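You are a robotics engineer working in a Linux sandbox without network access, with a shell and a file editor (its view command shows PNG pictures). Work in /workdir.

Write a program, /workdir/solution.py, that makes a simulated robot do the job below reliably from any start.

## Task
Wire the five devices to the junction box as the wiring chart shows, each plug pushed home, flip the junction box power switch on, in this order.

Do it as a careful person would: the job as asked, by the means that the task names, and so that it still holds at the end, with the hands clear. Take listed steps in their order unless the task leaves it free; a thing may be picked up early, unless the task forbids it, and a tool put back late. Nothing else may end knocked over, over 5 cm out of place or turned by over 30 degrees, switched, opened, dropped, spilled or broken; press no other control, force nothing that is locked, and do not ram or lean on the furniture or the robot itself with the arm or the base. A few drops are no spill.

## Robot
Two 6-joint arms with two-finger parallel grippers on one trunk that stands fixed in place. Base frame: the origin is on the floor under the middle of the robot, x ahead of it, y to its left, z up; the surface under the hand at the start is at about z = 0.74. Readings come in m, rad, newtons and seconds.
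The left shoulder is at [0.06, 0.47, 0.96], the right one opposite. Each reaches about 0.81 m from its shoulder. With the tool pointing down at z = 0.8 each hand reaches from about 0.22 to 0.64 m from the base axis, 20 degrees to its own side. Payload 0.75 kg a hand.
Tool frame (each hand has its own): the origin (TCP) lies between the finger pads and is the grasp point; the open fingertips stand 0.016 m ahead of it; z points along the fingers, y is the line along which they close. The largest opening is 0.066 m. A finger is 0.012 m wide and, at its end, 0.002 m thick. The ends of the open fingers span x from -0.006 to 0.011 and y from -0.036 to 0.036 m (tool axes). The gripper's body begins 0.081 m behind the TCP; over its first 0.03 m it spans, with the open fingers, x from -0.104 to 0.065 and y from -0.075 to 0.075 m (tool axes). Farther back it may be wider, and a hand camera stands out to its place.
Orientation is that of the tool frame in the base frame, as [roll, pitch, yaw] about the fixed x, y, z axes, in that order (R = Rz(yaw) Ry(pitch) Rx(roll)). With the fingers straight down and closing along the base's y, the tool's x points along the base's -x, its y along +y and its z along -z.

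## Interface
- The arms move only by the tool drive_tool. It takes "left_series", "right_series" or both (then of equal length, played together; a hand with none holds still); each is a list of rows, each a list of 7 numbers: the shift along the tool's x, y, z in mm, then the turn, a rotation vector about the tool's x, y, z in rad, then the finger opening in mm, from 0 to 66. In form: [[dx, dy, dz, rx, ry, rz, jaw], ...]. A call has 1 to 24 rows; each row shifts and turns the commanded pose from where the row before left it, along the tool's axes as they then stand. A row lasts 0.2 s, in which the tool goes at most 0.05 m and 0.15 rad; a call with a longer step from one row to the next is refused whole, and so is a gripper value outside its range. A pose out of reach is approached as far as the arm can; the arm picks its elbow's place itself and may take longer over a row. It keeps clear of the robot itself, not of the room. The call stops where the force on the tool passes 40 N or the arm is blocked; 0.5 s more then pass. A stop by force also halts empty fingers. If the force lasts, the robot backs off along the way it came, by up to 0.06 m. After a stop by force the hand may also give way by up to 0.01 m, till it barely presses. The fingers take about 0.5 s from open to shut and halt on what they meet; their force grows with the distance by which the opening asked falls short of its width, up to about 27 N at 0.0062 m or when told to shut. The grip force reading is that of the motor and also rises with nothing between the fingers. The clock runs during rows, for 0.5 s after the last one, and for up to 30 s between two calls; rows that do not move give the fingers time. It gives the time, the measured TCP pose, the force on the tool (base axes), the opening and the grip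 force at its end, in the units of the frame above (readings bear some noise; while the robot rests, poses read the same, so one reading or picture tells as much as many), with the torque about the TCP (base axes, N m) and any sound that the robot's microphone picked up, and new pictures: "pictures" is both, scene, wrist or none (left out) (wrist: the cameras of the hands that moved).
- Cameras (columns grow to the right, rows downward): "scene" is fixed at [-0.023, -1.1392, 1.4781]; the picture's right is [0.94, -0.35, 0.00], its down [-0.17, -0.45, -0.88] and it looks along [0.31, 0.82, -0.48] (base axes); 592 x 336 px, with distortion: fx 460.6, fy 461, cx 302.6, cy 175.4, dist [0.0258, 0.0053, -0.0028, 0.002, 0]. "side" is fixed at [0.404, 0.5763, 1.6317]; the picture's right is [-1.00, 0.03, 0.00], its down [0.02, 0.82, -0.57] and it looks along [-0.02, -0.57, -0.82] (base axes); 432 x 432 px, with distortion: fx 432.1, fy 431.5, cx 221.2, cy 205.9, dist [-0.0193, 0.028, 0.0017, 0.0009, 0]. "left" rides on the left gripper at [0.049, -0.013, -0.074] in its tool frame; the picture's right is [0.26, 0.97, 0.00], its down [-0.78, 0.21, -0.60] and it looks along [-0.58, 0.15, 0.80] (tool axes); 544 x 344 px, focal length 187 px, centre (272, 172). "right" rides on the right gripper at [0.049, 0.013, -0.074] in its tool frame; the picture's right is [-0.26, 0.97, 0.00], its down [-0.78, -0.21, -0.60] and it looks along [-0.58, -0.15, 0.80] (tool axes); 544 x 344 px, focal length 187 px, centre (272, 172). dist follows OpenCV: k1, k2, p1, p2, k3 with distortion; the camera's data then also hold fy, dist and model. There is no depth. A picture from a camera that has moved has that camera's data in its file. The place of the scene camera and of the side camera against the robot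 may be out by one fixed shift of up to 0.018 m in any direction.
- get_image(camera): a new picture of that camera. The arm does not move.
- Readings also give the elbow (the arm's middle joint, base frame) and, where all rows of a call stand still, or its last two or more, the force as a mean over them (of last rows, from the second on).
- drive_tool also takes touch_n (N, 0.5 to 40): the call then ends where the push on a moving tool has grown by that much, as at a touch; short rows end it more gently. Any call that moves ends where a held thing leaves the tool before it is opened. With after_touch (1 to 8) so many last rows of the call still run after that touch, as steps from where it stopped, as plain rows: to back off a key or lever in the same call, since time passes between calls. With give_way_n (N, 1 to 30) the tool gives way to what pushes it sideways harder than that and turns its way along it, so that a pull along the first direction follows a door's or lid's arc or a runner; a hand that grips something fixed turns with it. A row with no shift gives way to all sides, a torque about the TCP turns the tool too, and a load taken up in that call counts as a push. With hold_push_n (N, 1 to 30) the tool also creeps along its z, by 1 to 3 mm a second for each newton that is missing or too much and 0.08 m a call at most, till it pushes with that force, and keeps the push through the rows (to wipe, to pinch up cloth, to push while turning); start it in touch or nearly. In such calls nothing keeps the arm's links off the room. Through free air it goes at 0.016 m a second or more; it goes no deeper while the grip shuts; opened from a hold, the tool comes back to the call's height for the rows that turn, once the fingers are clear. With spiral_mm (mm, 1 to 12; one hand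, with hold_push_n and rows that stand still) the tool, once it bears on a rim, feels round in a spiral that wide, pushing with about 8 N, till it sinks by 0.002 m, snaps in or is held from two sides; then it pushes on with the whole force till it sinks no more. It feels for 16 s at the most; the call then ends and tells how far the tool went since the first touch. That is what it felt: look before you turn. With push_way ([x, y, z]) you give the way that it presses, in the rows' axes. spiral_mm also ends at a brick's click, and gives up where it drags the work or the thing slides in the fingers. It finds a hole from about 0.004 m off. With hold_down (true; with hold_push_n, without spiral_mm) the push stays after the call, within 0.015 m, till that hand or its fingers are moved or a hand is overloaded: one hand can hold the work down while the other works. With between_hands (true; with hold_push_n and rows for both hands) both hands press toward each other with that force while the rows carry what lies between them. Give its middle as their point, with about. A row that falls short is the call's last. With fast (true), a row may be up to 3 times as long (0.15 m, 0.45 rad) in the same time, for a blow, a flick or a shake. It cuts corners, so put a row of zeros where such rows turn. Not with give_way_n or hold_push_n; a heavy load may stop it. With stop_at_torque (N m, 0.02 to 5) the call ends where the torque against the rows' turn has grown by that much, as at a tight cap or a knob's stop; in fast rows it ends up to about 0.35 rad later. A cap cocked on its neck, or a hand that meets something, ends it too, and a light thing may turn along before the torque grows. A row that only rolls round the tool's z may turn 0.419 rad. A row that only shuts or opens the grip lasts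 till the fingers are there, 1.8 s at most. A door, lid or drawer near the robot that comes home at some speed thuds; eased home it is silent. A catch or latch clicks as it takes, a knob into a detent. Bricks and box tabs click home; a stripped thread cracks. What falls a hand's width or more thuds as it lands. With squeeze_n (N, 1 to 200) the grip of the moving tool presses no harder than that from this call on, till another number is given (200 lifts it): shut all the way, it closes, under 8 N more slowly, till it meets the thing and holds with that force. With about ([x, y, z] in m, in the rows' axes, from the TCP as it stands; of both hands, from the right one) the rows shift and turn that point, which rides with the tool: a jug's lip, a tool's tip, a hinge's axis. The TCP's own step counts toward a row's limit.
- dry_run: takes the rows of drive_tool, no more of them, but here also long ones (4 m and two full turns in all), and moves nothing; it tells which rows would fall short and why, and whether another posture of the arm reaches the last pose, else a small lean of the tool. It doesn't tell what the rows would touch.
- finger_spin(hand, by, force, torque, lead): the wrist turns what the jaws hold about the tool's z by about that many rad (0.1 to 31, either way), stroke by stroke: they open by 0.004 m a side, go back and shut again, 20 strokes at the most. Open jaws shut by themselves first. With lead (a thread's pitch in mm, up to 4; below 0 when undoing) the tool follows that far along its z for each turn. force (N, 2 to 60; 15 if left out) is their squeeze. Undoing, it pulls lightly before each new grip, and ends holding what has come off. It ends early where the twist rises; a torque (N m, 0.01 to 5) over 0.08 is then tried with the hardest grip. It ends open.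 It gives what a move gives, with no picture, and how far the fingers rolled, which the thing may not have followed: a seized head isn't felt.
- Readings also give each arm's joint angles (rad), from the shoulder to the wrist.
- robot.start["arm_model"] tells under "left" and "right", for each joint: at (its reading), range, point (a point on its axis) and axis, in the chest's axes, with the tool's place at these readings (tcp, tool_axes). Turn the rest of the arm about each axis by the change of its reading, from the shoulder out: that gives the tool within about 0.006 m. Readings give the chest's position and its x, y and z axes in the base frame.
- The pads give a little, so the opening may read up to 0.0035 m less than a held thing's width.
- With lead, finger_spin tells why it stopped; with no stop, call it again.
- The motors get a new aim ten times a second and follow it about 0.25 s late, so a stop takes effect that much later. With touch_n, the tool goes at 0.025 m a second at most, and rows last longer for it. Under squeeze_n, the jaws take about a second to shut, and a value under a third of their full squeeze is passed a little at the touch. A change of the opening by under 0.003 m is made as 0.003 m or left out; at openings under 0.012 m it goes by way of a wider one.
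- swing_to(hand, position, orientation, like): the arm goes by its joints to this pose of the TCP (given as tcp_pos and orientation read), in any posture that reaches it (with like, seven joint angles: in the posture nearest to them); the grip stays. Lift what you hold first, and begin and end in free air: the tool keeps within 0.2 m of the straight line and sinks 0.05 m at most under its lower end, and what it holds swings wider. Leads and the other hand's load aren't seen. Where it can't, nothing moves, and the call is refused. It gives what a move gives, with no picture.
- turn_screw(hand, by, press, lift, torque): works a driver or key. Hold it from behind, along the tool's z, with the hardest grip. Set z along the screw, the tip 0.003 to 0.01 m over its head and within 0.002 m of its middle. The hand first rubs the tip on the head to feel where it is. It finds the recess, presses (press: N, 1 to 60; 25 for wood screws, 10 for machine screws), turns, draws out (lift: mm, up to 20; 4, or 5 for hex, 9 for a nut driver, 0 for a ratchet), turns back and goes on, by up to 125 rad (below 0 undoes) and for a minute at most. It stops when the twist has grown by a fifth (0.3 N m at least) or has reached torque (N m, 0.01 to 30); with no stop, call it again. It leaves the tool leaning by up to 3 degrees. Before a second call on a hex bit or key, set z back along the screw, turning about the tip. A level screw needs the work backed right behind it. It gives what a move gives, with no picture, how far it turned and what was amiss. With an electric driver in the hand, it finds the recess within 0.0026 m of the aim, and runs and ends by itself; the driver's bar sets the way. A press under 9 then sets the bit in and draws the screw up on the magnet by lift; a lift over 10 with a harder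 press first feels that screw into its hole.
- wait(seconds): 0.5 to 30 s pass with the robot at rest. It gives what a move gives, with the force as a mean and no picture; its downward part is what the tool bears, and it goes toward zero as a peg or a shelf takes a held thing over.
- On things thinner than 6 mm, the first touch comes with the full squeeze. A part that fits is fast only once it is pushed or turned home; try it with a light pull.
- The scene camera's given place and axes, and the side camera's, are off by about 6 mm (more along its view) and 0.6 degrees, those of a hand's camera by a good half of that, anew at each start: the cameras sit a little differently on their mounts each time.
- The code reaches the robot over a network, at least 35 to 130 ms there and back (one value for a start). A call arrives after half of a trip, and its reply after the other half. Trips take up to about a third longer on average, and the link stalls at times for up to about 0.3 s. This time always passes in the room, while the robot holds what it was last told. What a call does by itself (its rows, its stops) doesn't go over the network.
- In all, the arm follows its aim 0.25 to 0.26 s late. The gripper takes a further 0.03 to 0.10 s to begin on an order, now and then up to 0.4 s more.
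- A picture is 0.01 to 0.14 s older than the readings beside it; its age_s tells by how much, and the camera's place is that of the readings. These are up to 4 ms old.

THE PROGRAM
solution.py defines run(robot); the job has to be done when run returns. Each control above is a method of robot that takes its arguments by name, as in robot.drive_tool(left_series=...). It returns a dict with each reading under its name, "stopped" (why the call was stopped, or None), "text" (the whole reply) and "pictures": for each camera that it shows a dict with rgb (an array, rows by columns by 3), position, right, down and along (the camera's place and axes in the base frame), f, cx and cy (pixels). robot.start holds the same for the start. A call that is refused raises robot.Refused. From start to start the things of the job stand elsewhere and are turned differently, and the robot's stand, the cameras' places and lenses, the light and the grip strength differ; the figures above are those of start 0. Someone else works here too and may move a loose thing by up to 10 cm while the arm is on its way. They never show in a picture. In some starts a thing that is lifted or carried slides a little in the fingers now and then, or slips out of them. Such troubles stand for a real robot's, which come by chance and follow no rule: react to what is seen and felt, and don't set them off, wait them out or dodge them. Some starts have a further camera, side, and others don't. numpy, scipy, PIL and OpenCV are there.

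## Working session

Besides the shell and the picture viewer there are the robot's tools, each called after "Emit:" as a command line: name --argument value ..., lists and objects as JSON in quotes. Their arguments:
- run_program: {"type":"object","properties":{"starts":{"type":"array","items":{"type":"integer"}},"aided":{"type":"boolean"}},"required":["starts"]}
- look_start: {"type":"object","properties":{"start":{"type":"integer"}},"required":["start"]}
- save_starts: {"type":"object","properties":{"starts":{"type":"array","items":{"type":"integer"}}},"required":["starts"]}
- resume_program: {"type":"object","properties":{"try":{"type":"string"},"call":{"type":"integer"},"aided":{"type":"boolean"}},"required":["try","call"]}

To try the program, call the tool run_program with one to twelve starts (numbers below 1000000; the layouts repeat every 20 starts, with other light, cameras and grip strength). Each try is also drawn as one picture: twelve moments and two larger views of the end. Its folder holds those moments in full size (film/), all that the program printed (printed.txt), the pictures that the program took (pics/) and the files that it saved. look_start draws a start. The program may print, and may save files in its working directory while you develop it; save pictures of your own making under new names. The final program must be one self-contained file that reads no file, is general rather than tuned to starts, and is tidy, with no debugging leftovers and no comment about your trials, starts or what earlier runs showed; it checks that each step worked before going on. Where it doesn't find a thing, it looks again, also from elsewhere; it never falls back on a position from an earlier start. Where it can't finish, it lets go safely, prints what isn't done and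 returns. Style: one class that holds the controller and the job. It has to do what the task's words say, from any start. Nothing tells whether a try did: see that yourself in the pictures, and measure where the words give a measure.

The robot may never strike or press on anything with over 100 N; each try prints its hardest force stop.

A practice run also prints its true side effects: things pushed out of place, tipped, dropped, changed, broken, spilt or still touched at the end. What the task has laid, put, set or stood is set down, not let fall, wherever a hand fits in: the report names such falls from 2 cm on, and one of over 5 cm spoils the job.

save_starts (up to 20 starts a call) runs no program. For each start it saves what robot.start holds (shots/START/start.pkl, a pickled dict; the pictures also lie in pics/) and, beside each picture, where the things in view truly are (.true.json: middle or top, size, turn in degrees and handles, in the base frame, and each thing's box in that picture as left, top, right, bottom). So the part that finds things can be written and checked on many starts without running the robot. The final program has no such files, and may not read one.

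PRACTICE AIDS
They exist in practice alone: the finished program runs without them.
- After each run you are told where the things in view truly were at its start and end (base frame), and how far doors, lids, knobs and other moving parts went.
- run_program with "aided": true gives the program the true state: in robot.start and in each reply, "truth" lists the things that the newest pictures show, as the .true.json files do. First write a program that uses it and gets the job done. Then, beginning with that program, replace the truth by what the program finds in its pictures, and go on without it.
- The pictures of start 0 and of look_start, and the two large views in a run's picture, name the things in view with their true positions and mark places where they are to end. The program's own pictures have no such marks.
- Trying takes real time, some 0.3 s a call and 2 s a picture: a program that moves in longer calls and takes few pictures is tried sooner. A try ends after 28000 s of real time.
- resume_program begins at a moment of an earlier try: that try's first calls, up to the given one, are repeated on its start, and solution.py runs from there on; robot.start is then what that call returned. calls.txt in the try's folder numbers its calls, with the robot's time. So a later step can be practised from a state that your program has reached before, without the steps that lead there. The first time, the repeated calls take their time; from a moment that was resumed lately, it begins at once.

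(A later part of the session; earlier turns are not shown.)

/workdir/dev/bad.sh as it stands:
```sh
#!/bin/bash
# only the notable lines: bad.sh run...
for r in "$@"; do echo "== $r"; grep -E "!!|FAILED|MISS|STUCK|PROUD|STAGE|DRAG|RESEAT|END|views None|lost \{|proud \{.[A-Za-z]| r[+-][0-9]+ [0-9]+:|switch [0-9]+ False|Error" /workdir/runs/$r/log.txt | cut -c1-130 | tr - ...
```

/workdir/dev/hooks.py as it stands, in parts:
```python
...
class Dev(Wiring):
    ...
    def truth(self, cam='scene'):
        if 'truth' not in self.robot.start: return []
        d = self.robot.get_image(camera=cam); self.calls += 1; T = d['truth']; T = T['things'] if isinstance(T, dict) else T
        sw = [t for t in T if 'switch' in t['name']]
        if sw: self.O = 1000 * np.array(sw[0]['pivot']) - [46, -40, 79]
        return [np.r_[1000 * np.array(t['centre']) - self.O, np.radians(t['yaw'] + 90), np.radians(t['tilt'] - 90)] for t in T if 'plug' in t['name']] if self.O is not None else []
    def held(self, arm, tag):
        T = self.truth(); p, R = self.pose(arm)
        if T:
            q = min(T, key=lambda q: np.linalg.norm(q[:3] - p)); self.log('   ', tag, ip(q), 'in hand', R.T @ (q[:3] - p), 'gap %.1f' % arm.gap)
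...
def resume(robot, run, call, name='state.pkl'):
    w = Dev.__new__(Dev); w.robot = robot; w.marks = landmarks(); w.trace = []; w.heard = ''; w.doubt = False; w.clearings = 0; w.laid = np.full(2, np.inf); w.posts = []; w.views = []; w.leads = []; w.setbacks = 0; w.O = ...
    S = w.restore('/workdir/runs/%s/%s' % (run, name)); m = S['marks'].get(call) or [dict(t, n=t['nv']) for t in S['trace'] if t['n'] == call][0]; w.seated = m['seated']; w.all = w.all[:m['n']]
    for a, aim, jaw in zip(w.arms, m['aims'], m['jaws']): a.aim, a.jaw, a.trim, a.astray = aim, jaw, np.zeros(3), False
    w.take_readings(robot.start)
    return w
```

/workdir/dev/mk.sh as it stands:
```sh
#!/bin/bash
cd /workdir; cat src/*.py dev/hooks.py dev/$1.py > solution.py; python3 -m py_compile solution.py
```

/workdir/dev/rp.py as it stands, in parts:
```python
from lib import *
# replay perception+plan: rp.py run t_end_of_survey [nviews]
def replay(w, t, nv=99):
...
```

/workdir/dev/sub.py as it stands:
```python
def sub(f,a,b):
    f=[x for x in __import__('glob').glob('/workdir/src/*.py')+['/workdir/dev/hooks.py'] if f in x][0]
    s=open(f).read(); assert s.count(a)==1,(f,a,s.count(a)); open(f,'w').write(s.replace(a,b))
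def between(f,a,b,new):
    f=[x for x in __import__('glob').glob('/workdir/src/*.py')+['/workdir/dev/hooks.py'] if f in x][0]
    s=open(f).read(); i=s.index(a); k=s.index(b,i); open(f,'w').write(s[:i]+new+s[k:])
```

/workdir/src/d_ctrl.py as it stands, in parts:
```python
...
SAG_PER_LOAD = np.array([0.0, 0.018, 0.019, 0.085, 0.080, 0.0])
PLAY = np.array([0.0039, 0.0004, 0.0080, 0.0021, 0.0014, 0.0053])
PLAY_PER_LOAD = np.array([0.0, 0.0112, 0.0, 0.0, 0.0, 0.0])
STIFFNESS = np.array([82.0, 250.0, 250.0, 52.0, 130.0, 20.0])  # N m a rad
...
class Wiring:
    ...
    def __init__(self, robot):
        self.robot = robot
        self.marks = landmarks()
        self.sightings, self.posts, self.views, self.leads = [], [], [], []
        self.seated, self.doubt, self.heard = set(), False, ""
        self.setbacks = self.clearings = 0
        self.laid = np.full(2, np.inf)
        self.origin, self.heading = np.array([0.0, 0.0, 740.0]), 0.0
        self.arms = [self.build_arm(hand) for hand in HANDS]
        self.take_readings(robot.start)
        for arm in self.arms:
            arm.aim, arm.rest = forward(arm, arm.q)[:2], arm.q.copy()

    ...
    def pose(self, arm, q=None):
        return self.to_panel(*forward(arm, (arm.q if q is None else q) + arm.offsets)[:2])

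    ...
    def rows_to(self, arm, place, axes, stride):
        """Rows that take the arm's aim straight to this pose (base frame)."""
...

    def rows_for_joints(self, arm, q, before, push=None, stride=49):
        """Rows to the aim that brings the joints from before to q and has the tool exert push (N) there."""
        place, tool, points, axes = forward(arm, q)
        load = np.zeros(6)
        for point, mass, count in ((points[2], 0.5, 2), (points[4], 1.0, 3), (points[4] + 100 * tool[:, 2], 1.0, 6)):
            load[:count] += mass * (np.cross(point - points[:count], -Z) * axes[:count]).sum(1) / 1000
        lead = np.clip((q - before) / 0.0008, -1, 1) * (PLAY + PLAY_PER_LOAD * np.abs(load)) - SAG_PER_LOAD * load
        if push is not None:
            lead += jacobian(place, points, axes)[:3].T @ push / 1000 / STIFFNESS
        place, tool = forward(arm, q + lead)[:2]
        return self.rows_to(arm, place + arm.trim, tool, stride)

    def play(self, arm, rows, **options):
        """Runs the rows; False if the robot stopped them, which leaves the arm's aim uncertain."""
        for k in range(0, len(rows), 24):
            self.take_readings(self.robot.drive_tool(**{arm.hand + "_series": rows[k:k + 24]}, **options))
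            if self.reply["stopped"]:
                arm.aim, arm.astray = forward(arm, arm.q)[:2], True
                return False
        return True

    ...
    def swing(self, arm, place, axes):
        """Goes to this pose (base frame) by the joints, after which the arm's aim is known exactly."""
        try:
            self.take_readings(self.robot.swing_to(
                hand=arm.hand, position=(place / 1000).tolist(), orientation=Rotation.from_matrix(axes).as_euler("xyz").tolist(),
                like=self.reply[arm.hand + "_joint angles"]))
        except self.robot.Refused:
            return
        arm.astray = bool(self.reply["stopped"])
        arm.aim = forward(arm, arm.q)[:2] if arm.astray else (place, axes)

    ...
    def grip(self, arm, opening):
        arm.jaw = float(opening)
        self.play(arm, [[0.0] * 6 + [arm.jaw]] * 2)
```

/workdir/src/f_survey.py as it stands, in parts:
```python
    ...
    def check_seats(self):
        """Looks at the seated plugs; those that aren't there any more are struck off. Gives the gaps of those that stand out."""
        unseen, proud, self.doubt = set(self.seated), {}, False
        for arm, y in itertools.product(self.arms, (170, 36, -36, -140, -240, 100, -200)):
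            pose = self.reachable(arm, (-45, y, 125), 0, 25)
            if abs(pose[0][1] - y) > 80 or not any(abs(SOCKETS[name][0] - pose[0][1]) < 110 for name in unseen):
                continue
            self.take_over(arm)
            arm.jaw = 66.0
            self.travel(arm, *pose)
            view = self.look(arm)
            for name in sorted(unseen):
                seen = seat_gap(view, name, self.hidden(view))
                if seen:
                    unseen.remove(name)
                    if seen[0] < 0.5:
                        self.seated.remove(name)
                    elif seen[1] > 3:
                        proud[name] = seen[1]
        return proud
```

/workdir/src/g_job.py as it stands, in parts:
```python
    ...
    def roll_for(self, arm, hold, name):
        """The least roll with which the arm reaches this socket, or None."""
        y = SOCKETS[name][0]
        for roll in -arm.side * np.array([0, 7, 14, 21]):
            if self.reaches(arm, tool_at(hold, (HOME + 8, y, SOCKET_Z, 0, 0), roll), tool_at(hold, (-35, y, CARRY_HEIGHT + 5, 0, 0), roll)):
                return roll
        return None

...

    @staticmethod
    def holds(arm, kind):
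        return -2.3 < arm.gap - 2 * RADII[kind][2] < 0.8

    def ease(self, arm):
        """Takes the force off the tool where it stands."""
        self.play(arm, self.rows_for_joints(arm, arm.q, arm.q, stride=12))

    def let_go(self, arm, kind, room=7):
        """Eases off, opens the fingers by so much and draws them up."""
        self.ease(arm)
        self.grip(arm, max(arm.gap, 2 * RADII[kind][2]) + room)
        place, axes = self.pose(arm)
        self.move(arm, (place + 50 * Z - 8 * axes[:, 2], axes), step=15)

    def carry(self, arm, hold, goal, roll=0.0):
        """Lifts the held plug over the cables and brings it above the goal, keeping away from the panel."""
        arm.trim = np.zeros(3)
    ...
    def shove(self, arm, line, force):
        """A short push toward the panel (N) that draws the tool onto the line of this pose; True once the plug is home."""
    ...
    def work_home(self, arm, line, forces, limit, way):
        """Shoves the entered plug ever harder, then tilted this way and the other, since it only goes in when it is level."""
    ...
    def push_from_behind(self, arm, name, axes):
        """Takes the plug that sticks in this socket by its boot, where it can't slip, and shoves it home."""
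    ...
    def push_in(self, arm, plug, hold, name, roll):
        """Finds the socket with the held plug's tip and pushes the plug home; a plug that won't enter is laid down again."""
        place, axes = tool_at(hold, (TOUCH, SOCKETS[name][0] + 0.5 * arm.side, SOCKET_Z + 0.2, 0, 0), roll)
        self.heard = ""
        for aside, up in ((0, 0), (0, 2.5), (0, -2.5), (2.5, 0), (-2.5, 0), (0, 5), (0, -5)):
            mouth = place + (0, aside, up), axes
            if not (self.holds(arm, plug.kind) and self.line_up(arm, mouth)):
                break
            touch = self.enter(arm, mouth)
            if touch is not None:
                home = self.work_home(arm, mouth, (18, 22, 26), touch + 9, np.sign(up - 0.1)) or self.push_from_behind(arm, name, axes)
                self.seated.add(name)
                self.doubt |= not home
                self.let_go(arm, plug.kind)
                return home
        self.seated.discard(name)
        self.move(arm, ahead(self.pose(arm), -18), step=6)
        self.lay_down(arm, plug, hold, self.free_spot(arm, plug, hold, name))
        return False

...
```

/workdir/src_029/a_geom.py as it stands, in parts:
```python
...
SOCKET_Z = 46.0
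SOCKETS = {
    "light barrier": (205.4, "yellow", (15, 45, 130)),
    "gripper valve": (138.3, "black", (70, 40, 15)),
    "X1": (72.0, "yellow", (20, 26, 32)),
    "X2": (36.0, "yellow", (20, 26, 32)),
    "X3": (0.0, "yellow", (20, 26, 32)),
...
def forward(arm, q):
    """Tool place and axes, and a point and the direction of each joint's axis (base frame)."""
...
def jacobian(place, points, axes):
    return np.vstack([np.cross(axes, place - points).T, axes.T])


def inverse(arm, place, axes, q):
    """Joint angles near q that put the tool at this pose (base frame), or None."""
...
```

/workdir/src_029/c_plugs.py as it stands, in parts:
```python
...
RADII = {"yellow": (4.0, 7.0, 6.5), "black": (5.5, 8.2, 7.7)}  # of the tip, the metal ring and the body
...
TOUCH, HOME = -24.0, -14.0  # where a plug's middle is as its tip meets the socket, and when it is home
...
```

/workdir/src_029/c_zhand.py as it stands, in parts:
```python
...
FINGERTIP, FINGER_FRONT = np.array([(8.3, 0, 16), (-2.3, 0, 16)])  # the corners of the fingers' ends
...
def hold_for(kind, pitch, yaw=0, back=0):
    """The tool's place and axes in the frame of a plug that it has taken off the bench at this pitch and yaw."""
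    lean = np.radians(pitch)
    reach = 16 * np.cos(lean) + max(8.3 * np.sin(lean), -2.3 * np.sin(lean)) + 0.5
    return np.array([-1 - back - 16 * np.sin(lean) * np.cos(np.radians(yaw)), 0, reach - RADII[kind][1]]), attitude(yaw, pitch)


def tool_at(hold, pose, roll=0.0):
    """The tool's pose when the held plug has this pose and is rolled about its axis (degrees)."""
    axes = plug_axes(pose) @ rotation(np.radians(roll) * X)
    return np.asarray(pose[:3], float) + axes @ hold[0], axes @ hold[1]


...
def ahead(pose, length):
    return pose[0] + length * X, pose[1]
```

```bash
cd /workdir; cat src/c_zhand.py; cat src/c_xplan.py
```

```text
# ---------------------------------------------------------------- room for the hand

# The panel's parts and the chart, as opposite corners.
FIXTURES = np.array([[(-5, -324, -50), (135, 265, 7)], [(-6, -305, 0), (0, 240, 29)], [(0, -295, 0), (134, 226, 120)],
                     [(140, -250, 0), (300, 250, 280)]], float)
FINGERTIP, FINGER_FRONT = np.array([(8.3, 0, 16), (-2.3, 0, 16)])  # the corners of the fingers' ends
HAND_BLOCKS = [((-38, -78, -100), (25, 78, -74)), ((40, -36, -95), (65, 36, -70)), ((-105, -26, -138), (-38, 26, -97))]


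def hand_points(gap):
    """Points all over the hand (tool frame)."""
    shares = np.linspace(0, 1, 7)[:, None]
    points = [a + shares * (b - a) for side, part in itertools.product((1, -1), FINGER_PARTS)
              for a, b in itertools.combinations(finger_corners(part, side, gap), 2)]
    points += [np.array(list(itertools.product(*np.linspace(low, high, 6).T))) for low, high in HAND_BLOCKS]
    return np.concatenate(points)


def clearance(points, seated):
    """How near the points come to the panel and to the plugs in these sockets."""
    beyond = np.maximum(FIXTURES[:, None, 0] - points, points - FIXTURES[:, None, 1])
    nearest = np.linalg.norm(np.maximum(beyond, 0), axis=-1).min()
    for y, kind, _ in map(SOCKETS.get, seated):
        for length, radius in ((20, RADII[kind][2]), (40, 3.0)):
            axis = np.clip(points, (HOME - length, y, SOCKET_Z), (0, y, SOCKET_Z))
            nearest = min(nearest, np.linalg.norm(points - axis, axis=1).min() - radius)
    return nearest


def plug_axes(pose):
    return rotation(pose[3] * Z) @ rotation(-pose[4] * Y)


def hold_for(kind, pitch, yaw=0, back=0):
    """The tool's place and axes in the frame of a plug that it has taken off the bench at this pitch and yaw."""
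    lean = np.radians(pitch)
    reach = 16 * np.cos(lean) + max(8.3 * np.sin(lean), -2.3 * np.sin(lean)) + 0.5
    return np.array([-1 - back - 16 * np.sin(lean) * np.cos(np.radians(yaw)), 0, reach - RADII[kind][1]]), attitude(yaw, pitch)


def tool_at(hold, pose, roll=0.0):
    """The tool's pose when the held plug has this pose and is rolled about its axis (degrees)."""
    axes = plug_axes(pose) @ rotation(np.radians(roll) * X)
    return np.asarray(pose[:3], float) + axes @ hold[0], axes @ hold[1]


def raised(pose, height):
    return pose[0] + height * Z, pose[1]


def ahead(pose, length):
    return pose[0] + length * X, pose[1]


# ---------------------------------------------------------------- the order of work

LANES = np.arange(-480, 481, 40)
TANGLE_COST = 900


def plug_ends(poses):
    poses = np.asarray(poses)
    return poses[..., None, :3] + np.array([[-24], [0], [24]]) * direction(poses[..., None, 3])


def under_arch(poses, port):
    """Whether plugs at these poses lie under or close by the arch of the lead that is plugged in at this port."""
    a, b = SOCKETS[port][0], SOCKETS[CHART[port]][0]
    depth, ends = 0.39 * np.sqrt(CABLE_LENGTH ** 2 - (a - b) ** 2) + 18, plug_ends(poses)
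    return np.hypot(np.minimum(ends[..., 0] - HOME + 24, 0) / depth, (ends[..., 1] - (a + b) / 2) / (abs(a - b) / 2 + 22)).min(-1) < 1


def placing(poses, cable):
    """A way for a lead to lie: its plugs' poses, the arches they would be under, and the stretch of lanes it takes up."""
    taken = np.vstack([*plug_ends(poses), cable])[:, 1]
    return Thing(poses=poses, middle=(poses[0][1] + poses[1][1]) / 2, low=taken.min(), high=taken.max(),
                 arches={port for port in CHART if under_arch(poses, port).any()})


def lane_placing(kind, y):
    """A lead laid in this lane: farther from the panel where arches will reach out over it."""
    near, far = (placing([np.array([x, y + side, RADII[kind][1], 0, 0]) for side in (-50, 50)],
                         [(x - 100, y + side, 0) for side in (-72, 72)]) for x in (-100.0, -160.0))
    return far if near.arches else near


def arch_middle(port):
    return (SOCKETS[port][0] + SOCKETS[CHART[port]][0]) / 2


def wiring_order(leads, lying, above, ports):
    """The cost of plugging in the leads as they lie, the least hindered first, and the lead and port to begin with."""
    left = {}
    for kind in KINDS:
        left.update(zip(sorted((i for i, lead in enumerate(leads) if lead.kind == kind), key=lambda i: lying[i].middle),
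                        sorted((port for port in ports if SOCKETS[port][1] == kind), key=arch_middle)))
    steps = []
    while left:
        costs = {i: 0.1 * abs(lying[i].middle - arch_middle(port)) + sum(
            TANGLE_COST * ((port in lying[k].arches) + ((k, i) in above))
            + 60 * ((lying[k].middle - lying[i].middle) * (lying[k].middle - arch_middle(port)) < 0) for k in left if k != i)
            for i, port in left.items()}
        i = min(costs, key=costs.get)
        steps.append((costs[i], i, left.pop(i)))
    return sum(step[0] for step in steps), steps[0][1:]


def plan_work(leads, above, ports, lanes):
    """The first step of the cheapest way to wire the leads so that none gets under another's arch.

    Leads may first be moved into free lanes; lanes lists each lead's choices with their cost, and above the pairs of
    which the first lies on the second. Gives a lead's number and either its port or its placing in a lane.
    """
    now = [placing([plug.pose for plug in lead.plugs], np.empty((0, 3)) if lead.path is None else lead.path) for lead in leads]
    count = itertools.count()
    queue, seen, best = [(0.0, next(count), (None,) * len(leads), None)], set(), (np.inf, None)
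    while queue and queue[0][0] < best[0] and len(seen) < 20000:
        cost, _, chosen, first = heapq.heappop(queue)
        if chosen in seen:
            continue
        seen.add(chosen)
        lying = [now[i] if lane is None else lanes[i][lane][1] for i, lane in enumerate(chosen)]
        still = {(k, i) for k, i in above if chosen[k] is None}
        rest, start = wiring_order(leads, lying, still, ports)
        best = min(best, (cost + rest, first or start), key=lambda b: b[0])
        for i in (i for i, lane in enumerate(chosen) if lane is None and all(i != lower for _, lower in still)):
            others = lying[:i] + lying[i + 1:]
            for lane, (price, there) in enumerate(lanes[i]):
                if all(other.low > there.high or other.high < there.low for other in others):
                    passed = sum((other.middle - there.middle) * (other.middle - now[i].middle) < 0 for other in others)
                    heapq.heappush(queue, (cost + price + 200 * passed, next(count),
                                           chosen[:i] + (lane,) + chosen[i + 1:], first or (i, there)))
    return best[1]
```

```bash
cd /workdir; rm -rf src_032; cp -r src src_032; cd dev; python3 - <<'E'
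from sub import *
between('d_ctrl','    def rows_for_joints(','    def play(','''    @staticmethod
    def aim_for(arm, q, before, push=None):
        """The aim (base frame) that brings the joints from before to q and has the tool exert push (N) there."""
        place, tool, points, axes = forward(arm, q)
        load = np.zeros(6)
        for point, mass, count in ((points[2], 0.5, 2), (points[4], 1.0, 3), (points[4] + 100 * tool[:, 2], 1.0, 6)):
            load[:count] += mass * (np.cross(point - points[:count], -Z) * axes[:count]).sum(1) / 1000
        lead = np.clip((q - before) / 0.0008, -1, 1) * (PLAY + PLAY_PER_LOAD * np.abs(load)) - SAG_PER_LOAD * load
        if push is not None:
            lead += jacobian(place, points, axes)[:3].T @ push / 1000 / STIFFNESS
        return forward(arm, q + lead)[:2]

    def rows_for_joints(self, arm, q, before, push=None, stride=49):
        place, axes = self.aim_for(arm, q, before, push)
        return self.rows_to(arm, place + arm.trim, axes, stride)

''')
sub('d_ctrl','arm.aim, arm.astray = forward(arm, arm.q)[:2], True','arm.aim, arm.astray = self.aim_for(arm, arm.q, arm.q), True')
sub('d_ctrl','arm.aim = forward(arm, arm.q)[:2] if arm.astray else (place, axes)','arm.aim = self.aim_for(arm, arm.q, arm.q) if arm.astray else (place, axes)')
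sub('d_ctrl','self.seated, self.doubt, self.heard = set(), False, ""','self.seated, self.unsnapped, self.doubt, self.heard = set(), set(), False, ""')
sub('g_job','''                self.seated.add(name)
                self.doubt |= not home
''','''                self.seated.add(name)
                self.unsnapped = self.unsnapped - {name} if home else self.unsnapped | {name}
                self.doubt |= not home
''')
sub('f_survey','elif seen[1] > 3:','elif seen[1] > 3 or name in self.unsnapped:')
sub('hooks',"w.heard = '';","w.heard = ''; w.unsnapped = set();")
E
cat > e40.py <<'E'
def run(robot):
    w = resume(robot, '032_start43', 365); arm = w.arms[0]
    arm.aim = w.aim_for(arm, arm.q, arm.q); w.truth()
    def show(tag):
        q = inverse(arm, *arm.aim, arm.q); print(tag, w.pose(arm)[0], 'F', arm.force, 'gap %.1f' % arm.gap)
    show('start')
    axes = tool_at(hold_for('black', 20), (TOUCH, -72, SOCKET_Z, 0, 0), w.roll_for(arm, hold_for('black', 20), 'X5'))[1]
    w.mouth = np.zeros(3); w.shoves = []
    m = w.move
    def move(arm, *p, **k):
        r = m(arm, *p, **k); print('move', p[-1][0], '->', w.pose(arm)[0], r); return r
    w.move = move
    print(w.push_from_behind(arm, 'X5', axes)); w.held(arm, 'end'); w.let_go(arm, 'black')
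    print(open('log.txt').read())
E
./mk.sh e40; sed -n '255,272p' ../runs/032_start46/calls.txt | cut -c1-120;  sed -n '364,368p' ../runs/032_start43/calls.txt | cut -c1-120
```

```text
255 342.7 s drive_tool
256 343.9 s drive_tool
257 345.1 s drive_tool
258 346.3 s drive_tool
259 346.4 s get_image
260 347.6 s drive_tool
261 349.5 s drive_tool
262 350.3 s drive_tool
263 351.5 s drive_tool
264 352.7 s drive_tool
265 353.9 s drive_tool
266 354.7 s drive_tool
267 355.9 s drive_tool
268 357.2 s drive_tool
269 357.3 s get_image
270 359.5 s drive_tool
271 359.6 s get_image
272 361.1 s drive_tool
364 493.8 s drive_tool
365 495.1 s drive_tool
366 496.7 s drive_tool
367 496.8 s get_image
368 497.9 s drive_tool
```

Emit:
resume_program --try "032_start43" --call 365 --aided true

```text
start 43: the program ran to its end; ended at 509 s after 13 calls; force stops 0; side effects: none; picture: runs/033_start43/film.png
truly, at the start (base frame, m): yellow lead middle [0.25, 0.336, 0.743]; yellow plug middle [0.329, 0.417, 0.747], turned -75.0 degrees; yellow plug middle [0.358, 0.304, 0.747], turned -75.0 degrees; black lead middle [0.305, -0.106, 0.743]; black plug middle [0.41, -0.065, 0.748], turned -100.0 degrees; black plug middle [0.39, -0.18, 0.748], turned -100.0 degrees; yellow lead middle [0.298, -0.251, 0.743]; yellow plug middle [0.411, -0.245, 0.747], turned -118.0 degrees; yellow plug middle [0.356, -0.347, 0.747], turned -118.0 degrees; black lead middle [0.254, 0.134, 0.745]; black plug middle [0.362, 0.177, 0.748], turned -97.0 degrees; black plug middle [0.339, 0.067, 0.749], turned -95.0 degrees; yellow lead middle [0.306, 0.106, 0.743]; yellow plug middle [0.418, 0.121, 0.747], turned -113.0 degrees; yellow plug middle [0.373, 0.014, 0.747], turned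 -113.0 degrees; junction box power switch middle [0.516, 0.01, 0.819], turned to -7.0 degrees (shut -7.0, open 7.0)
truly, at the end (base frame, m): yellow lead middle [0.275, 0.408, 0.743]; yellow plug middle [0.371, 0.459, 0.747], turned -90.0 degrees; yellow plug middle [0.373, 0.358, 0.747], turned -89.0 degrees; black lead middle [0.377, -0.105, 0.77]; black plug middle [0.455, 0.013, 0.787], turned -87.0 degrees; black plug middle [0.455, -0.22, 0.786], turned -90.0 degrees; yellow lead middle [0.298, -0.251, 0.743]; yellow plug middle [0.411, -0.245, 0.747], turned -118.0 degrees; yellow plug middle [0.356, -0.347, 0.747], turned -118.0 degrees; black lead middle [0.321, 0.044, 0.758]; black plug middle [0.311, 0.201, 0.748], turned -15.0 degrees; black plug middle [0.454, -0.022, 0.787], turned -89.0 degrees; yellow lead middle [0.371, 0.017, 0.769]; yellow plug middle [0.456, 0.122, 0.785], turned -89.0 degrees; yellow plug middle [0.456, -0.088, 0.785], turned -90.0 degrees; junction box power switch middle [0.516, 0.01, 0.819], turned to -7.0 degrees (shut -7.0, open 7.0)
truly, parts that move: junction box power switch turns from -7 (shut) to 7 (open) degrees: -7 at the start, -7 to -7 on the way, -7 at the end
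start [-19.3 -69.5  57.1] F [ 0.4  1.5 -3.7] gap 14.8
move [-47.6 -70.3  57.1] -> [-48.2 -70.4  54.7] True
move [-44.6 -70.3  57.1] -> [-45.9 -71.9  54.7] True
move [-47.6 -70.3  51.1] -> [-46.4 -71.5  51.1] True
move [-44.6 -70.3  51.1] -> [-47.4 -71.7  49.2] True
False
move [-50.6 -71.8 106.3] -> [-50.6 -73.  102.7] True
  495 #365    !! <module> stopped in row 3 (left hand): the arm was blocked; the commanded pose is now the measured one 
  505 #375     end (-16,-72,47 h1 r-2) in hand [-29.3   0.   12.3] gap 1.5
```

```bash
cd /workdir/dev; python3 - <<'E'
from sub import *
between('g_job','    def push_from_behind(','    def push_in(','''    def push_from_behind(self, arm, name, axes):
        """Takes the plug that sticks in this socket by its boot, where it can't slip, and shoves it home."""
        y, kind, _ = SOCKETS[name]
        boot = np.array([HOME - 19, y, SOCKET_Z - 3])
        for _ in range(3):
            behind = boot - axes @ FINGER_FRONT, axes
            self.grip(arm, 2 * RADII[kind][2] + 4)
            self.move(arm, ahead(behind, -3), step=5)
            self.move(arm, behind, step=3, start=ahead(behind, -3))
            self.grip(arm, 0)
            if 4 < arm.gap < 11:
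                limit = self.pose(arm)[0][0] + 12
                return any(self.work_home(arm, behind, forces, limit, -1) for forces in ((22, 27, 32), (38,)))
            boot += -4 * X if arm.gap > 4 else 4 * X if arm.gap > 0.7 else -6 * Z  # it met the body, the cable or nothing
        return False

''')
E
./mk.sh e40
```

```text
(no output)
```

Emit:
resume_program --try "032_start43" --call 365 --aided true

```text
start 43: the program ran to its end; ended at 508 s after 12 calls; force stops 0; side effects: none; picture: runs/034_start43/film.png
truly, at the start (base frame, m): yellow lead middle [0.25, 0.336, 0.743]; yellow plug middle [0.329, 0.417, 0.747], turned -75.0 degrees; yellow plug middle [0.358, 0.304, 0.747], turned -75.0 degrees; black lead middle [0.305, -0.106, 0.743]; black plug middle [0.41, -0.065, 0.748], turned -100.0 degrees; black plug middle [0.39, -0.18, 0.748], turned -100.0 degrees; yellow lead middle [0.298, -0.251, 0.743]; yellow plug middle [0.411, -0.245, 0.747], turned -118.0 degrees; yellow plug middle [0.356, -0.347, 0.747], turned -118.0 degrees; black lead middle [0.254, 0.134, 0.745]; black plug middle [0.362, 0.177, 0.748], turned -97.0 degrees; black plug middle [0.339, 0.067, 0.749], turned -95.0 degrees; yellow lead middle [0.306, 0.106, 0.743]; yellow plug middle [0.418, 0.121, 0.747], turned -113.0 degrees; yellow plug middle [0.373, 0.014, 0.747], turned -113.0 degrees; junction box power switch middle [0.516, 0.01, 0.819], turned to -7.0 degrees (shut -7.0, open 7.0)
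truly, at the end (base frame, m): yellow lead middle [0.275, 0.408, 0.743]; yellow plug middle [0.371, 0.459, 0.747], turned -90.0 degrees; black lead middle [0.377, -0.105, 0.77]; black plug middle [0.455, 0.013, 0.787], turned -87.0 degrees; black plug middle [0.455, -0.22, 0.786], turned -90.0 degrees; yellow lead middle [0.298, -0.251, 0.743]; yellow plug middle [0.411, -0.245, 0.747], turned -118.0 degrees; yellow plug middle [0.356, -0.347, 0.747], turned -118.0 degrees; black lead middle [0.322, 0.045, 0.759]; black plug middle [0.311, 0.201, 0.748], turned -15.0 degrees; black plug middle [0.455, -0.022, 0.787], turned -90.0 degrees; yellow lead middle [0.371, 0.017, 0.769]; yellow plug middle [0.456, 0.122, 0.785], turned -89.0 degrees; yellow plug middle [0.456, -0.088, 0.785], turned -90.0 degrees; junction box power switch middle [0.516, 0.01, 0.819], turned to -7.0 degrees (shut -7.0, open 7.0); wiring chart middle [0.768, 0.085, 0.874], turned -81.0 degrees
truly, parts that move: junction box power switch turns from -7 (shut) to 7 (open) degrees: -7 at the start, -7 to -7 on the way, -7 at the end
start [-19.3 -69.5  57.1] F [ 0.4  1.5 -3.7] gap 14.8
move [-43.6 -70.3  57.1] -> [-43.6 -70.5  54.5] True
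move [-40.6 -70.3  57.1] -> [-42.9 -71.4  54.1] True
True
move [-45.1 -68.6 109.8] -> [-46.2 -67.7 107.2] True
  495 #365    !! <module> stopped in row 3 (left hand): the arm was blocked; the commanded pose is now the measured one 
  504 #373     push 22:-42.2/53 27:-41.8/54 16:-41.9/54 SNAP
  504 #374     end (-15,-72,48 h0 r-5) in hand [-23.1  -1.4  15. ] gap 6.1
```

```bash
cd /workdir/dev; cat > e41.py <<'E'
def run(robot):
    w = resume(robot, '032_start46', 265); arm = w.arms[1]
    def show(tag):
        T = w.robot.get_image(camera='scene')['truth']; T = T['things'] if isinstance(T, dict) else T
        print(tag, w.pose(arm)[0], 'F', arm.force, 'gap %.1f' % arm.gap, [(t['centre'], t['yaw'], t['tilt']) for t in T if 'plug' in t['name'] and t['centre'][2] > 0.775 and t['centre'][1] < -0.15])
        return T
    T = show('start'); print([t for t in T if 'plug' in t['name'] and t['centre'][2] > 0.775][:2], [t['centre'] for t in T if 'plug' in t['name'] and t['centre'][2] > 0.775])
    hold = hold_for('black', 20); name = 'signal lamp'
    axes = tool_at(hold, (TOUCH, -270.5, SOCKET_Z, 0, 0), w.roll_for(arm, hold, name))[1]
    line = np.array([HOME - 19, -270.5, SOCKET_Z - 3]) - axes @ FINGER_FRONT, axes
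    w.mouth = np.zeros(3); w.shoves = []
    for f in (25, 35):
        w.shove(arm, line, f); show('shove %d' % f)
    w.let_go(arm, 'black'); show('free')
E
./mk.sh e41
```

```text
(no output)
```

Emit:
resume_program --try "032_start46" --call 265 --aided true

```text
start 46: the program ran to its end; ended at 360 s after 9 calls; force stops 0; side effects: none; picture: runs/035_start46/film.png
truly, at the start (base frame, m): yellow lead middle [0.334, 0.517, 0.743]; yellow plug middle [0.447, 0.511, 0.747], turned -124.0 degrees; yellow plug middle [0.382, 0.415, 0.747], turned -124.0 degrees; black lead middle [0.287, 0.04, 0.745]; black plug middle [0.381, 0.103, 0.748], turned -86.0 degrees; black plug middle [0.386, -0.012, 0.748], turned -87.0 degrees; yellow lead middle [0.269, -0.154, 0.743]; yellow plug middle [0.368, -0.099, 0.747], turned -92.0 degrees; yellow plug middle [0.364, -0.215, 0.747], turned -92.0 degrees; black lead middle [0.283, 0.284, 0.743]; black plug middle [0.384, 0.335, 0.748], turned -94.0 degrees; black plug middle [0.376, 0.219, 0.748], turned -94.0 degrees; yellow lead middle [0.286, 0.118, 0.743]; yellow plug middle [0.38, 0.181, 0.747], turned -87.0 degrees; yellow plug middle [0.385, 0.065, 0.747], turned -87.0 degrees; junction box power switch middle [0.516, 0.06, 0.819], turned to -7.0 degrees (shut -7.0, open 7.0)
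truly, at the end (base frame, m): yellow lead middle [0.334, 0.517, 0.743]; yellow plug middle [0.447, 0.511, 0.747], turned -124.0 degrees; yellow plug middle [0.382, 0.415, 0.747], turned -124.0 degrees; black lead middle [0.315, -0.137, 0.756]; black plug middle [0.321, -0.01, 0.748], turned -39.0 degrees; black plug middle [0.455, -0.17, 0.785], turned -90.0 degrees; yellow lead middle [0.215, -0.224, 0.741]; yellow plug middle [0.312, -0.173, 0.747], turned -91.0 degrees; yellow plug middle [0.313, -0.277, 0.747], turned -92.0 degrees; black lead middle [0.283, 0.284, 0.743]; black plug middle [0.384, 0.335, 0.748], turned -94.0 degrees; black plug middle [0.376, 0.219, 0.748], turned -94.0 degrees; yellow lead middle [0.372, 0.067, 0.77]; yellow plug middle [0.456, 0.172, 0.786], turned -90.0 degrees; yellow plug middle [0.456, -0.038, 0.785], turned -90.0 degrees; junction box power switch middle [0.516, 0.06, 0.819], turned to -7.0 degrees (shut -7.0, open 7.0)
truly, parts that move: junction box power switch turns from -7 (shut) to 7 (open) degrees: -7 at the start, -7 to -7 on the way, -7 at the end
start [ -43.1 -270.7   57. ] F [-5.3 -0.8  1.3] gap 7.0 [([0.455, -0.171, 0.785], -88.0, 94)]
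[{'name': 'black plug', 'centre': [0.455, -0.171, 0.785], 'size': [0.016, 0.016, 0.048], 'yaw': -88.0, 'tilt': 94, 'foot_top_z': [0.775, 0.794]}, {'name': 'yellow plug', 'centre': [0.456, 0.172, 0.786], 'size': [0.013, 0.013, 0.048], 'yaw': -90.0, 'tilt': 91, 'foot_top_z': [0.779, 0.793]}] [[0.455, -0.171, 0.785], [0.456, 0.172, 0.786], [0.456, -0.038, 0.785]]
shove 25 [ -42.4 -270.3   57.4] F [-2.1 -1.6  3.1] gap 7.0 [([0.455, -0.171, 0.785], -88.0, 94)]
shove 35 [ -42.3 -269.5   57.2] F [-6.4 -3.8  6.7] gap 7.0 [([0.455, -0.17, 0.785], -90.0, 94)]
free [ -44.9 -270.4  111.6] F [-0.9 -1.3 -1.7] gap 22.7 [([0.455, -0.17, 0.785], -90.0, 93)]
```

```bash
cd /workdir/dev; ./mk.sh e15
```

```text
(no output)
```

Emit:
run_program --starts '[60,64,65,69,70,73]'

```text
start 60: the program ran to its end; ended at 844 s after 610 calls; force stops 0; side effects: none; picture: runs/036_start60/film.png
truly, at the start (base frame, m): yellow lead middle [0.315, 0.275, 0.743]; yellow plug middle [0.381, 0.366, 0.747], turned -67.0 degrees; yellow plug middle [0.426, 0.26, 0.747], turned -67.0 degrees; black lead middle [0.304, -0.065, 0.745]; black plug middle [0.415, -0.05, 0.748], turned -113.0 degrees; black plug middle [0.375, -0.151, 0.748], turned -110.0 degrees; yellow lead middle [0.304, -0.424, 0.743]; yellow plug middle [0.399, -0.363, 0.747], turned -88.0 degrees; yellow plug middle [0.402, -0.479, 0.747], turned -88.0 degrees; black lead middle [0.239, 0.057, 0.744]; black plug middle [0.348, 0.089, 0.748], turned -106.0 degrees; black plug middle [0.317, -0.026, 0.749], turned -105.0 degrees; yellow lead middle [0.297, -0.05, 0.743]; yellow plug middle [0.382, 0.02, 0.747], turned -83.0 degrees; yellow plug middle [0.404, -0.095, 0.747], turned -84.0 degrees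; junction box power switch middle [0.516, -0.09, 0.819], turned to -7.0 degrees (shut -7.0, open 7.0)
truly, at the end (base frame, m): yellow lead middle [0.365, 0.07, 0.772]; yellow plug middle [0.456, 0.155, 0.786], turned -90.0 degrees; yellow plug middle [0.456, -0.014, 0.786], turned -90.0 degrees; black lead middle [0.377, -0.202, 0.773]; black plug middle [0.456, -0.086, 0.786], turned -90.0 degrees; black plug middle [0.456, -0.32, 0.786], turned -90.0 degrees; yellow lead middle [0.369, -0.152, 0.776]; yellow plug middle [0.456, -0.05, 0.786], turned -90.0 degrees; yellow plug middle [0.456, -0.255, 0.786], turned -90.0 degrees; black lead middle [0.371, -0.018, 0.771]; black plug middle [0.456, 0.088, 0.786], turned -89.0 degrees; black plug middle [0.455, -0.122, 0.786], turned -90.0 degrees; yellow lead middle [0.372, -0.083, 0.769]; yellow plug middle [0.456, 0.022, 0.786], turned -90.0 degrees; yellow plug middle [0.456, -0.188, 0.786], turned -91.0 degrees; junction box power switch middle [0.516, -0.09, 0.819], turned to 7.0 degrees (shut -7.0, open 7.0)
truly, parts that move: junction box power switch turns from -7 (shut) to 7 (open) degrees: -7 at the start, -7 to 7 on the way, 7 at the end
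All five devices are wired and the power is on.

start 64: the program ran to its end; ended at 849 s after 619 calls; force stops 0; side effects: none; picture: runs/036_start64/film.png
truly, at the start (base frame, m): yellow lead middle [0.397, 0.369, 0.743]; yellow plug middle [0.462, 0.461, 0.747], turned -66.0 degrees; yellow plug middle [0.51, 0.356, 0.747], turned -66.0 degrees; black lead middle [0.269, -0.047, 0.744]; black plug middle [0.348, 0.034, 0.749], turned -75.0 degrees; black plug middle [0.378, -0.08, 0.748], turned -76.0 degrees; yellow lead middle [0.258, -0.191, 0.743]; yellow plug middle [0.349, -0.124, 0.747], turned -85.0 degrees; yellow plug middle [0.36, -0.239, 0.747], turned -84.0 degrees; black lead middle [0.27, 0.164, 0.744]; black plug middle [0.381, 0.188, 0.748], turned -108.0 degrees; black plug middle [0.344, 0.078, 0.749], turned -109.0 degrees; yellow lead middle [0.324, 0.055, 0.743]; yellow plug middle [0.422, 0.112, 0.747], turned -91.0 degrees; yellow plug middle [0.42, -0.004, 0.747], turned -91.0 degrees; junction box power switch middle [0.516, 0.01, 0.819], turned to -7.0 degrees (shut -7.0, open 7.0)
truly, at the end (base frame, m): yellow lead middle [0.364, 0.171, 0.772]; yellow plug middle [0.455, 0.255, 0.786], turned -91.0 degrees; yellow plug middle [0.455, 0.086, 0.786], turned -90.0 degrees; black lead middle [0.377, -0.103, 0.772]; black plug middle [0.456, 0.014, 0.786], turned -90.0 degrees; black plug middle [0.456, -0.22, 0.786], turned -90.0 degrees; yellow lead middle [0.37, -0.052, 0.774]; yellow plug middle [0.456, 0.05, 0.786], turned -90.0 degrees; yellow plug middle [0.456, -0.155, 0.785], turned -90.0 degrees; black lead middle [0.371, 0.082, 0.772]; black plug middle [0.456, 0.188, 0.786], turned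 -90.0 degrees; black plug middle [0.456, -0.022, 0.786], turned -90.0 degrees; yellow lead middle [0.372, 0.017, 0.768]; yellow plug middle [0.456, 0.122, 0.786], turned -90.0 degrees; yellow plug middle [0.456, -0.088, 0.786], turned -90.0 degrees; junction box power switch middle [0.516, 0.01, 0.819], turned to 7.0 degrees (shut -7.0, open 7.0)
truly, parts that move: junction box power switch turns from -7 (shut) to 7 (open) degrees: -7 at the start, -7 to 7 on the way, 7 at the end
All five devices are wired and the power is on.

start 65: the program ran to its end; ended at 977 s after 696 calls; force stops 0; side effects: none; picture: runs/036_start65/film.png
truly, at the start (base frame, m): yellow lead middle [0.368, 0.471, 0.743]; yellow plug middle [0.417, 0.573, 0.747], turned -56.0 degrees; yellow plug middle [0.481, 0.476, 0.747], turned -56.0 degrees; black lead middle [0.262, 0.054, 0.743]; black plug middle [0.319, 0.151, 0.748], turned -61.0 degrees; black plug middle [0.375, 0.049, 0.748], turned -61.0 degrees; yellow lead middle [0.297, -0.213, 0.743]; yellow plug middle [0.391, -0.149, 0.747], turned -87.0 degrees; yellow plug middle [0.397, -0.265, 0.747], turned -87.0 degrees; black lead middle [0.304, 0.242, 0.745]; black plug middle [0.409, 0.282, 0.748], turned -100.0 degrees; black plug middle [0.389, 0.168, 0.748], turned -100.0 degrees; yellow lead middle [0.277, 0.149, 0.745]; yellow plug middle [0.374, 0.207, 0.747], turned -90.0 degrees; yellow plug middle [0.373, 0.091, 0.747], turned -91.0 degrees; junction box power switch middle [0.516, 0.11, 0.819], turned to -7.0 degrees (shut -7.0, open 7.0)
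truly, at the end (base frame, m): yellow lead middle [0.365, 0.269, 0.77]; yellow plug middle [0.456, 0.355, 0.786], turned -90.0 degrees; yellow plug middle [0.455, 0.186, 0.786], turned -89.0 degrees; black lead middle [0.378, -0.003, 0.77]; black plug middle [0.456, 0.114, 0.786], turned -89.0 degrees; black plug middle [0.456, -0.12, 0.786], turned -90.0 degrees; yellow lead middle [0.369, 0.047, 0.776]; yellow plug middle [0.456, 0.15, 0.786], turned -89.0 degrees; yellow plug middle [0.456, -0.055, 0.786], turned -90.0 degrees; black lead middle [0.371, 0.183, 0.77]; black plug middle [0.456, 0.288, 0.785], turned -90.0 degrees; black plug middle [0.456, 0.078, 0.786], turned -91.0 degrees; yellow lead middle [0.371, 0.117, 0.77]; yellow plug middle [0.456, 0.222, 0.786], turned -90.0 degrees; yellow plug middle [0.455, 0.012, 0.786], turned -91.0 degrees; junction box power switch middle [0.516, 0.11, 0.819], turned to 7.0 degrees (shut -7.0, open 7.0)
truly, parts that move: junction box power switch turns from -7 (shut) to 7 (open) degrees: -7 at the start, -7 to 7 on the way, 7 at the end
All five devices are wired and the power is on.

start 69: the program ran to its end; ended at 970 s after 626 calls; force stops 0; side effects: none; picture: runs/036_start69/film.png
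truly, at the start (base frame, m): yellow lead middle [0.328, 0.357, 0.743]; yellow plug middle [0.441, 0.364, 0.747], turned -118.0 degrees; yellow plug middle [0.387, 0.261, 0.747], turned -118.0 degrees; black lead middle [0.25, -0.155, 0.745]; black plug middle [0.35, -0.101, 0.748], turned -92.0 degrees; black plug middle [0.343, -0.219, 0.749], turned -93.0 degrees; yellow lead middle [0.317, -0.225, 0.743]; yellow plug middle [0.422, -0.182, 0.747], turned -99.0 degrees; yellow plug middle [0.404, -0.297, 0.747], turned -99.0 degrees; black lead middle [0.294, 0.082, 0.743]; black plug middle [0.405, 0.101, 0.748], turned -111.0 degrees; black plug middle [0.363, -0.007, 0.748], turned -111.0 degrees; yellow lead middle [0.294, -0.014, 0.745]; yellow plug middle [0.389, 0.047, 0.747], turned -88.0 degrees; yellow plug middle [0.392, -0.069, 0.747], turned -88.0 degrees; junction box power switch middle [0.516, -0.04, 0.819], turned to -7.0 degrees (shut -7.0, open 7.0)
truly, at the end (base frame, m): yellow lead middle [0.364, 0.12, 0.772]; yellow plug middle [0.456, 0.205, 0.786], turned -90.0 degrees; yellow plug middle [0.456, 0.036, 0.786], turned -90.0 degrees; black lead middle [0.376, -0.153, 0.775]; black plug middle [0.456, -0.036, 0.786], turned -90.0 degrees; black plug middle [0.456, -0.27, 0.786], turned -90.0 degrees; yellow lead middle [0.37, -0.103, 0.771]; yellow plug middle [0.456, 0.0, 0.786], turned -89.0 degrees; yellow plug middle [0.456, -0.205, 0.786], turned -91.0 degrees; black lead middle [0.372, 0.033, 0.768]; black plug middle [0.456, 0.138, 0.786], turned -90.0 degrees; black plug middle [0.456, -0.072, 0.786], turned -90.0 degrees; yellow lead middle [0.371, -0.033, 0.77]; yellow plug middle [0.456, 0.072, 0.786], turned -89.0 degrees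; yellow plug middle [0.456, -0.138, 0.785], turned -91.0 degrees; junction box power switch middle [0.516, -0.04, 0.819], turned to 7.0 degrees (shut -7.0, open 7.0)
truly, parts that move: junction box power switch turns from -7 (shut) to 7 (open) degrees: -7 at the start, -7 to 7 on the way, 7 at the end
All five devices are wired and the power is on.

start 70: the program ran to its end; ended at 848 s after 582 calls; force stops 0; side effects: none; picture: runs/036_start70/film.png
truly, at the start (base frame, m): yellow lead middle [0.305, 0.32, 0.743]; yellow plug middle [0.414, 0.349, 0.747], turned -106.0 degrees; yellow plug middle [0.382, 0.238, 0.747], turned -106.0 degrees; black lead middle [0.328, -0.128, 0.743]; black plug middle [0.414, -0.056, 0.748], turned -81.0 degrees; black plug middle [0.433, -0.17, 0.748], turned -81.0 degrees; yellow lead middle [0.37, -0.324, 0.743]; yellow plug middle [0.444, -0.239, 0.747], turned -72.0 degrees; yellow plug middle [0.479, -0.349, 0.747], turned -72.0 degrees; black lead middle [0.343, 0.063, 0.743]; black plug middle [0.394, 0.157, 0.748], turned -63.0 degrees; black plug middle [0.46, 0.064, 0.748], turned -62.0 degrees; yellow lead middle [0.348, 0.068, 0.744]; yellow plug middle [0.443, 0.128, 0.747], turned -89.0 degrees; yellow plug middle [0.447, 0.013, 0.747], turned -89.0 degrees; junction box power switch middle [0.566, 0.01, 0.819], turned to -7.0 degrees (shut -7.0, open 7.0)
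truly, at the end (base frame, m): yellow lead middle [0.415, 0.17, 0.77]; yellow plug middle [0.506, 0.255, 0.786], turned -90.0 degrees; yellow plug middle [0.505, 0.086, 0.786], turned -90.0 degrees; black lead middle [0.426, -0.104, 0.775]; black plug middle [0.506, 0.014, 0.786], turned -90.0 degrees; black plug middle [0.506, -0.22, 0.786], turned -90.0 degrees; yellow lead middle [0.419, -0.054, 0.777]; yellow plug middle [0.506, 0.049, 0.786], turned -88.0 degrees; yellow plug middle [0.506, -0.155, 0.787], turned -90.0 degrees; black lead middle [0.422, 0.082, 0.767]; black plug middle [0.506, 0.188, 0.785], turned -89.0 degrees; black plug middle [0.506, -0.022, 0.786], turned -90.0 degrees; yellow lead middle [0.421, 0.016, 0.77]; yellow plug middle [0.506, 0.122, 0.785], turned -89.0 degrees; yellow plug middle [0.506, -0.088, 0.786], turned -90.0 degrees; junction box power switch middle [0.566, 0.01, 0.819], turned to 7.0 degrees (shut -7.0, open 7.0)
truly, parts that move: junction box power switch turns from -7 (shut) to 7 (open) degrees: -7 at the start, -7 to 7 on the way, 7 at the end
All five devices are wired and the power is on.

start 73: the program ran to its end; ended at 724 s after 527 calls; force stops 0; side effects: none; picture: runs/036_start73/film.png
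truly, at the start (base frame, m): yellow lead middle [0.318, 0.41, 0.743]; yellow plug middle [0.429, 0.433, 0.747], turned -109.0 degrees; yellow plug middle [0.39, 0.323, 0.747], turned -109.0 degrees; black lead middle [0.278, -0.076, 0.745]; black plug middle [0.39, -0.063, 0.748], turned -112.0 degrees; black plug middle [0.343, -0.168, 0.748], turned -114.0 degrees; yellow lead middle [0.319, -0.247, 0.743]; yellow plug middle [0.416, -0.188, 0.747], turned -90.0 degrees; yellow plug middle [0.416, -0.305, 0.747], turned -90.0 degrees; black lead middle [0.252, 0.221, 0.743]; black plug middle [0.359, 0.258, 0.748], turned -102.0 degrees; black plug middle [0.334, 0.144, 0.748], turned -102.0 degrees; yellow lead middle [0.307, 0.018, 0.743]; yellow plug middle [0.384, 0.101, 0.747], turned -77.0 degrees; yellow plug middle [0.415, -0.012, 0.747], turned -73.0 degrees; junction box power switch middle [0.516, 0.01, 0.819], turned to -7.0 degrees (shut -7.0, open 7.0)
truly, at the end (base frame, m): yellow lead middle [0.365, 0.17, 0.771]; yellow plug middle [0.456, 0.255, 0.786], turned -90.0 degrees; yellow plug middle [0.456, 0.086, 0.786], turned -90.0 degrees; black lead middle [0.377, -0.104, 0.772]; black plug middle [0.456, 0.014, 0.786], turned -90.0 degrees; black plug middle [0.456, -0.22, 0.786], turned -90.0 degrees; yellow lead middle [0.37, -0.052, 0.774]; yellow plug middle [0.456, 0.05, 0.786], turned -90.0 degrees; yellow plug middle [0.456, -0.155, 0.786], turned -90.0 degrees; black lead middle [0.371, 0.084, 0.772]; black plug middle [0.456, 0.188, 0.786], turned -90.0 degrees; black plug middle [0.455, -0.022, 0.787], turned -91.0 degrees; yellow lead middle [0.372, 0.017, 0.768]; yellow plug middle [0.456, 0.122, 0.786], turned -90.0 degrees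; yellow plug middle [0.456, -0.088, 0.786], turned -91.0 degrees; junction box power switch middle [0.516, 0.01, 0.819], turned to 7.0 degrees (shut -7.0, open 7.0)
truly, parts that move: junction box power switch turns from -7 (shut) to 7 (open) degrees: -7 at the start, -7 to 7 on the way, 7 at the end
All five devices are wired and the power is on.
```

```bash
cd /workdir/dev; ./bad.sh 036_start{60,64,65,69,70,73}
```

```text
== 036_start60
 563 #421 STAGE (-72,-314,7 h1 r0)
 596 #439 STAGE (-133,-263,7 h1 r0)
 621 #456 STAGE (-168,-190,7 h18 r0)
 645 #473 STAGE (-141,-342,7 h-24 r0)
 673 #490 STAGE (-98,-324,7 h-8 r0)
 702 #507 STAGE (-97,-280,7 h7 r0)
 844 #610 END [] real 1117 []
== 036_start64
 609 #446 STAGE (37,305,7 h24 r0)
 635 #463 STAGE (-75,318,7 h7 r0)
 663 #480 STAGE (-77,230,7 h-16 r0)
 686 #497 STAGE (-122,198,7 h-26 r0)
 710 #514 STAGE (-87,343,7 h18 r0)
 739 #531 STAGE (-81,305,7 h6 r0)
 849 #619 END [] real 1091 []
== 036_start65
 318 #218 !! carry stopped in row 6 (right hand): the held thing left the tool; the commanded pose is now the measured one 
 322 #221 FAILED signal lamp
 491 #351 STAGE (-101,230,8 h3 r0)
 575 #404 push n2 t0.4 4:1.4 8:2.7 13:3.4 18:4.2 22:4.9 26:5.2 r-4 26:6.0/2 r+8 26:4.8/-2 r-12 26:6.4/3 r+16 26:3.0/-4 r-8 
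 639 #452 push n4 t0.1 4:1.5 8:2.8 13:3.7 18:4.6 22:5.3 26:7.7 r-4 26:8.9/2 r+8 26:8.5/-1 16:9.1/-1 SNAP
 655 #466 STAGE (-79,-301,7 h2 r0)
 688 #488 STAGE (-150,-221,7 h26 r0)
 767 #542 push n2 t0.4 4:0.9 8:1.6 13:2.6 18:3.4 22:4.4 26:5.9 r-4 26:7.7/2 r+8 26:5.9 r-12 26:8.3/3 r+16 26:5.0/-1 r-8 
 886 #627 push n4 t-0.6 4:0.3 8:1.4 13:2.6 18:3.8 22:4.2 26:5.2 r-4 26:6.2/2 r+8 26:4.3/-2 r-12 26:7.2/2 r+16 26:3.6/-3 r-8 
 977 #696 END [] real 1241 []
== 036_start69
 167 #99 FAILED shift
 196 #113 FAILED shift
 699 #436 push n8 t-0.8 4:1.0 8:2.1 13:3.4 18:5.1 22:5.6 26:8.0 r-4 26:9.1/2 r+4 
 814 #523 STAGE (-100,-392,8 h-2 r0)
 877 #559 MISS 4 [-4.5 0.4 -0.4] 4:-0.4/-2 8:-0.4/-2 13:-0.6/-2 [-0.6 2.1 -1.7]
 895 #575 push n4 t0.3 4:2.9 8:4.1 13:4.7 18:5.2 22:5.6 26:5.8 r+4 26:8.8/-2 16:9.2/-2 SNAP
 970 #626 END [] real 1236 []
== 036_start70
 700 #487 STAGE (-98,-390,7 h-3 r0)
 764 #527 !! shove stopped in row 3 (right hand): the arm was blocked; the commanded pose is now the measured one 
 767 #529 !! shove stopped in row 3 (right hand): the arm was blocked; the commanded pose is now the measured one snap
 767 #529 push n4 t-0.7 4:1.5 8:2.3 13:2.4/-1 18:3.2/-1 22:3.4/-2 26:3.1/-2 r-4 26:10.9/5 16:10.9/5 SNAP
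 848 #582 END [] real 1093 []
== 036_start73
 500 #363 STAGE (-80,273,7 h-19 r0)
 654 #477 !! shove stopped in row 3 (right hand): the arm was blocked; the commanded pose is now the measured one 
 656 #479 !! shove stopped in row 3 (right hand): the arm was blocked; the commanded pose is now the measured one snap
 658 #480 push n6 t-1.5 4:-1.3 8:-1.3 13:2.8 18:3.6 22:6.5/-1 26:6.3/-1 r-4 26:9.3 16:9.5 SNAP
 724 #527 END [] real 926 []
```

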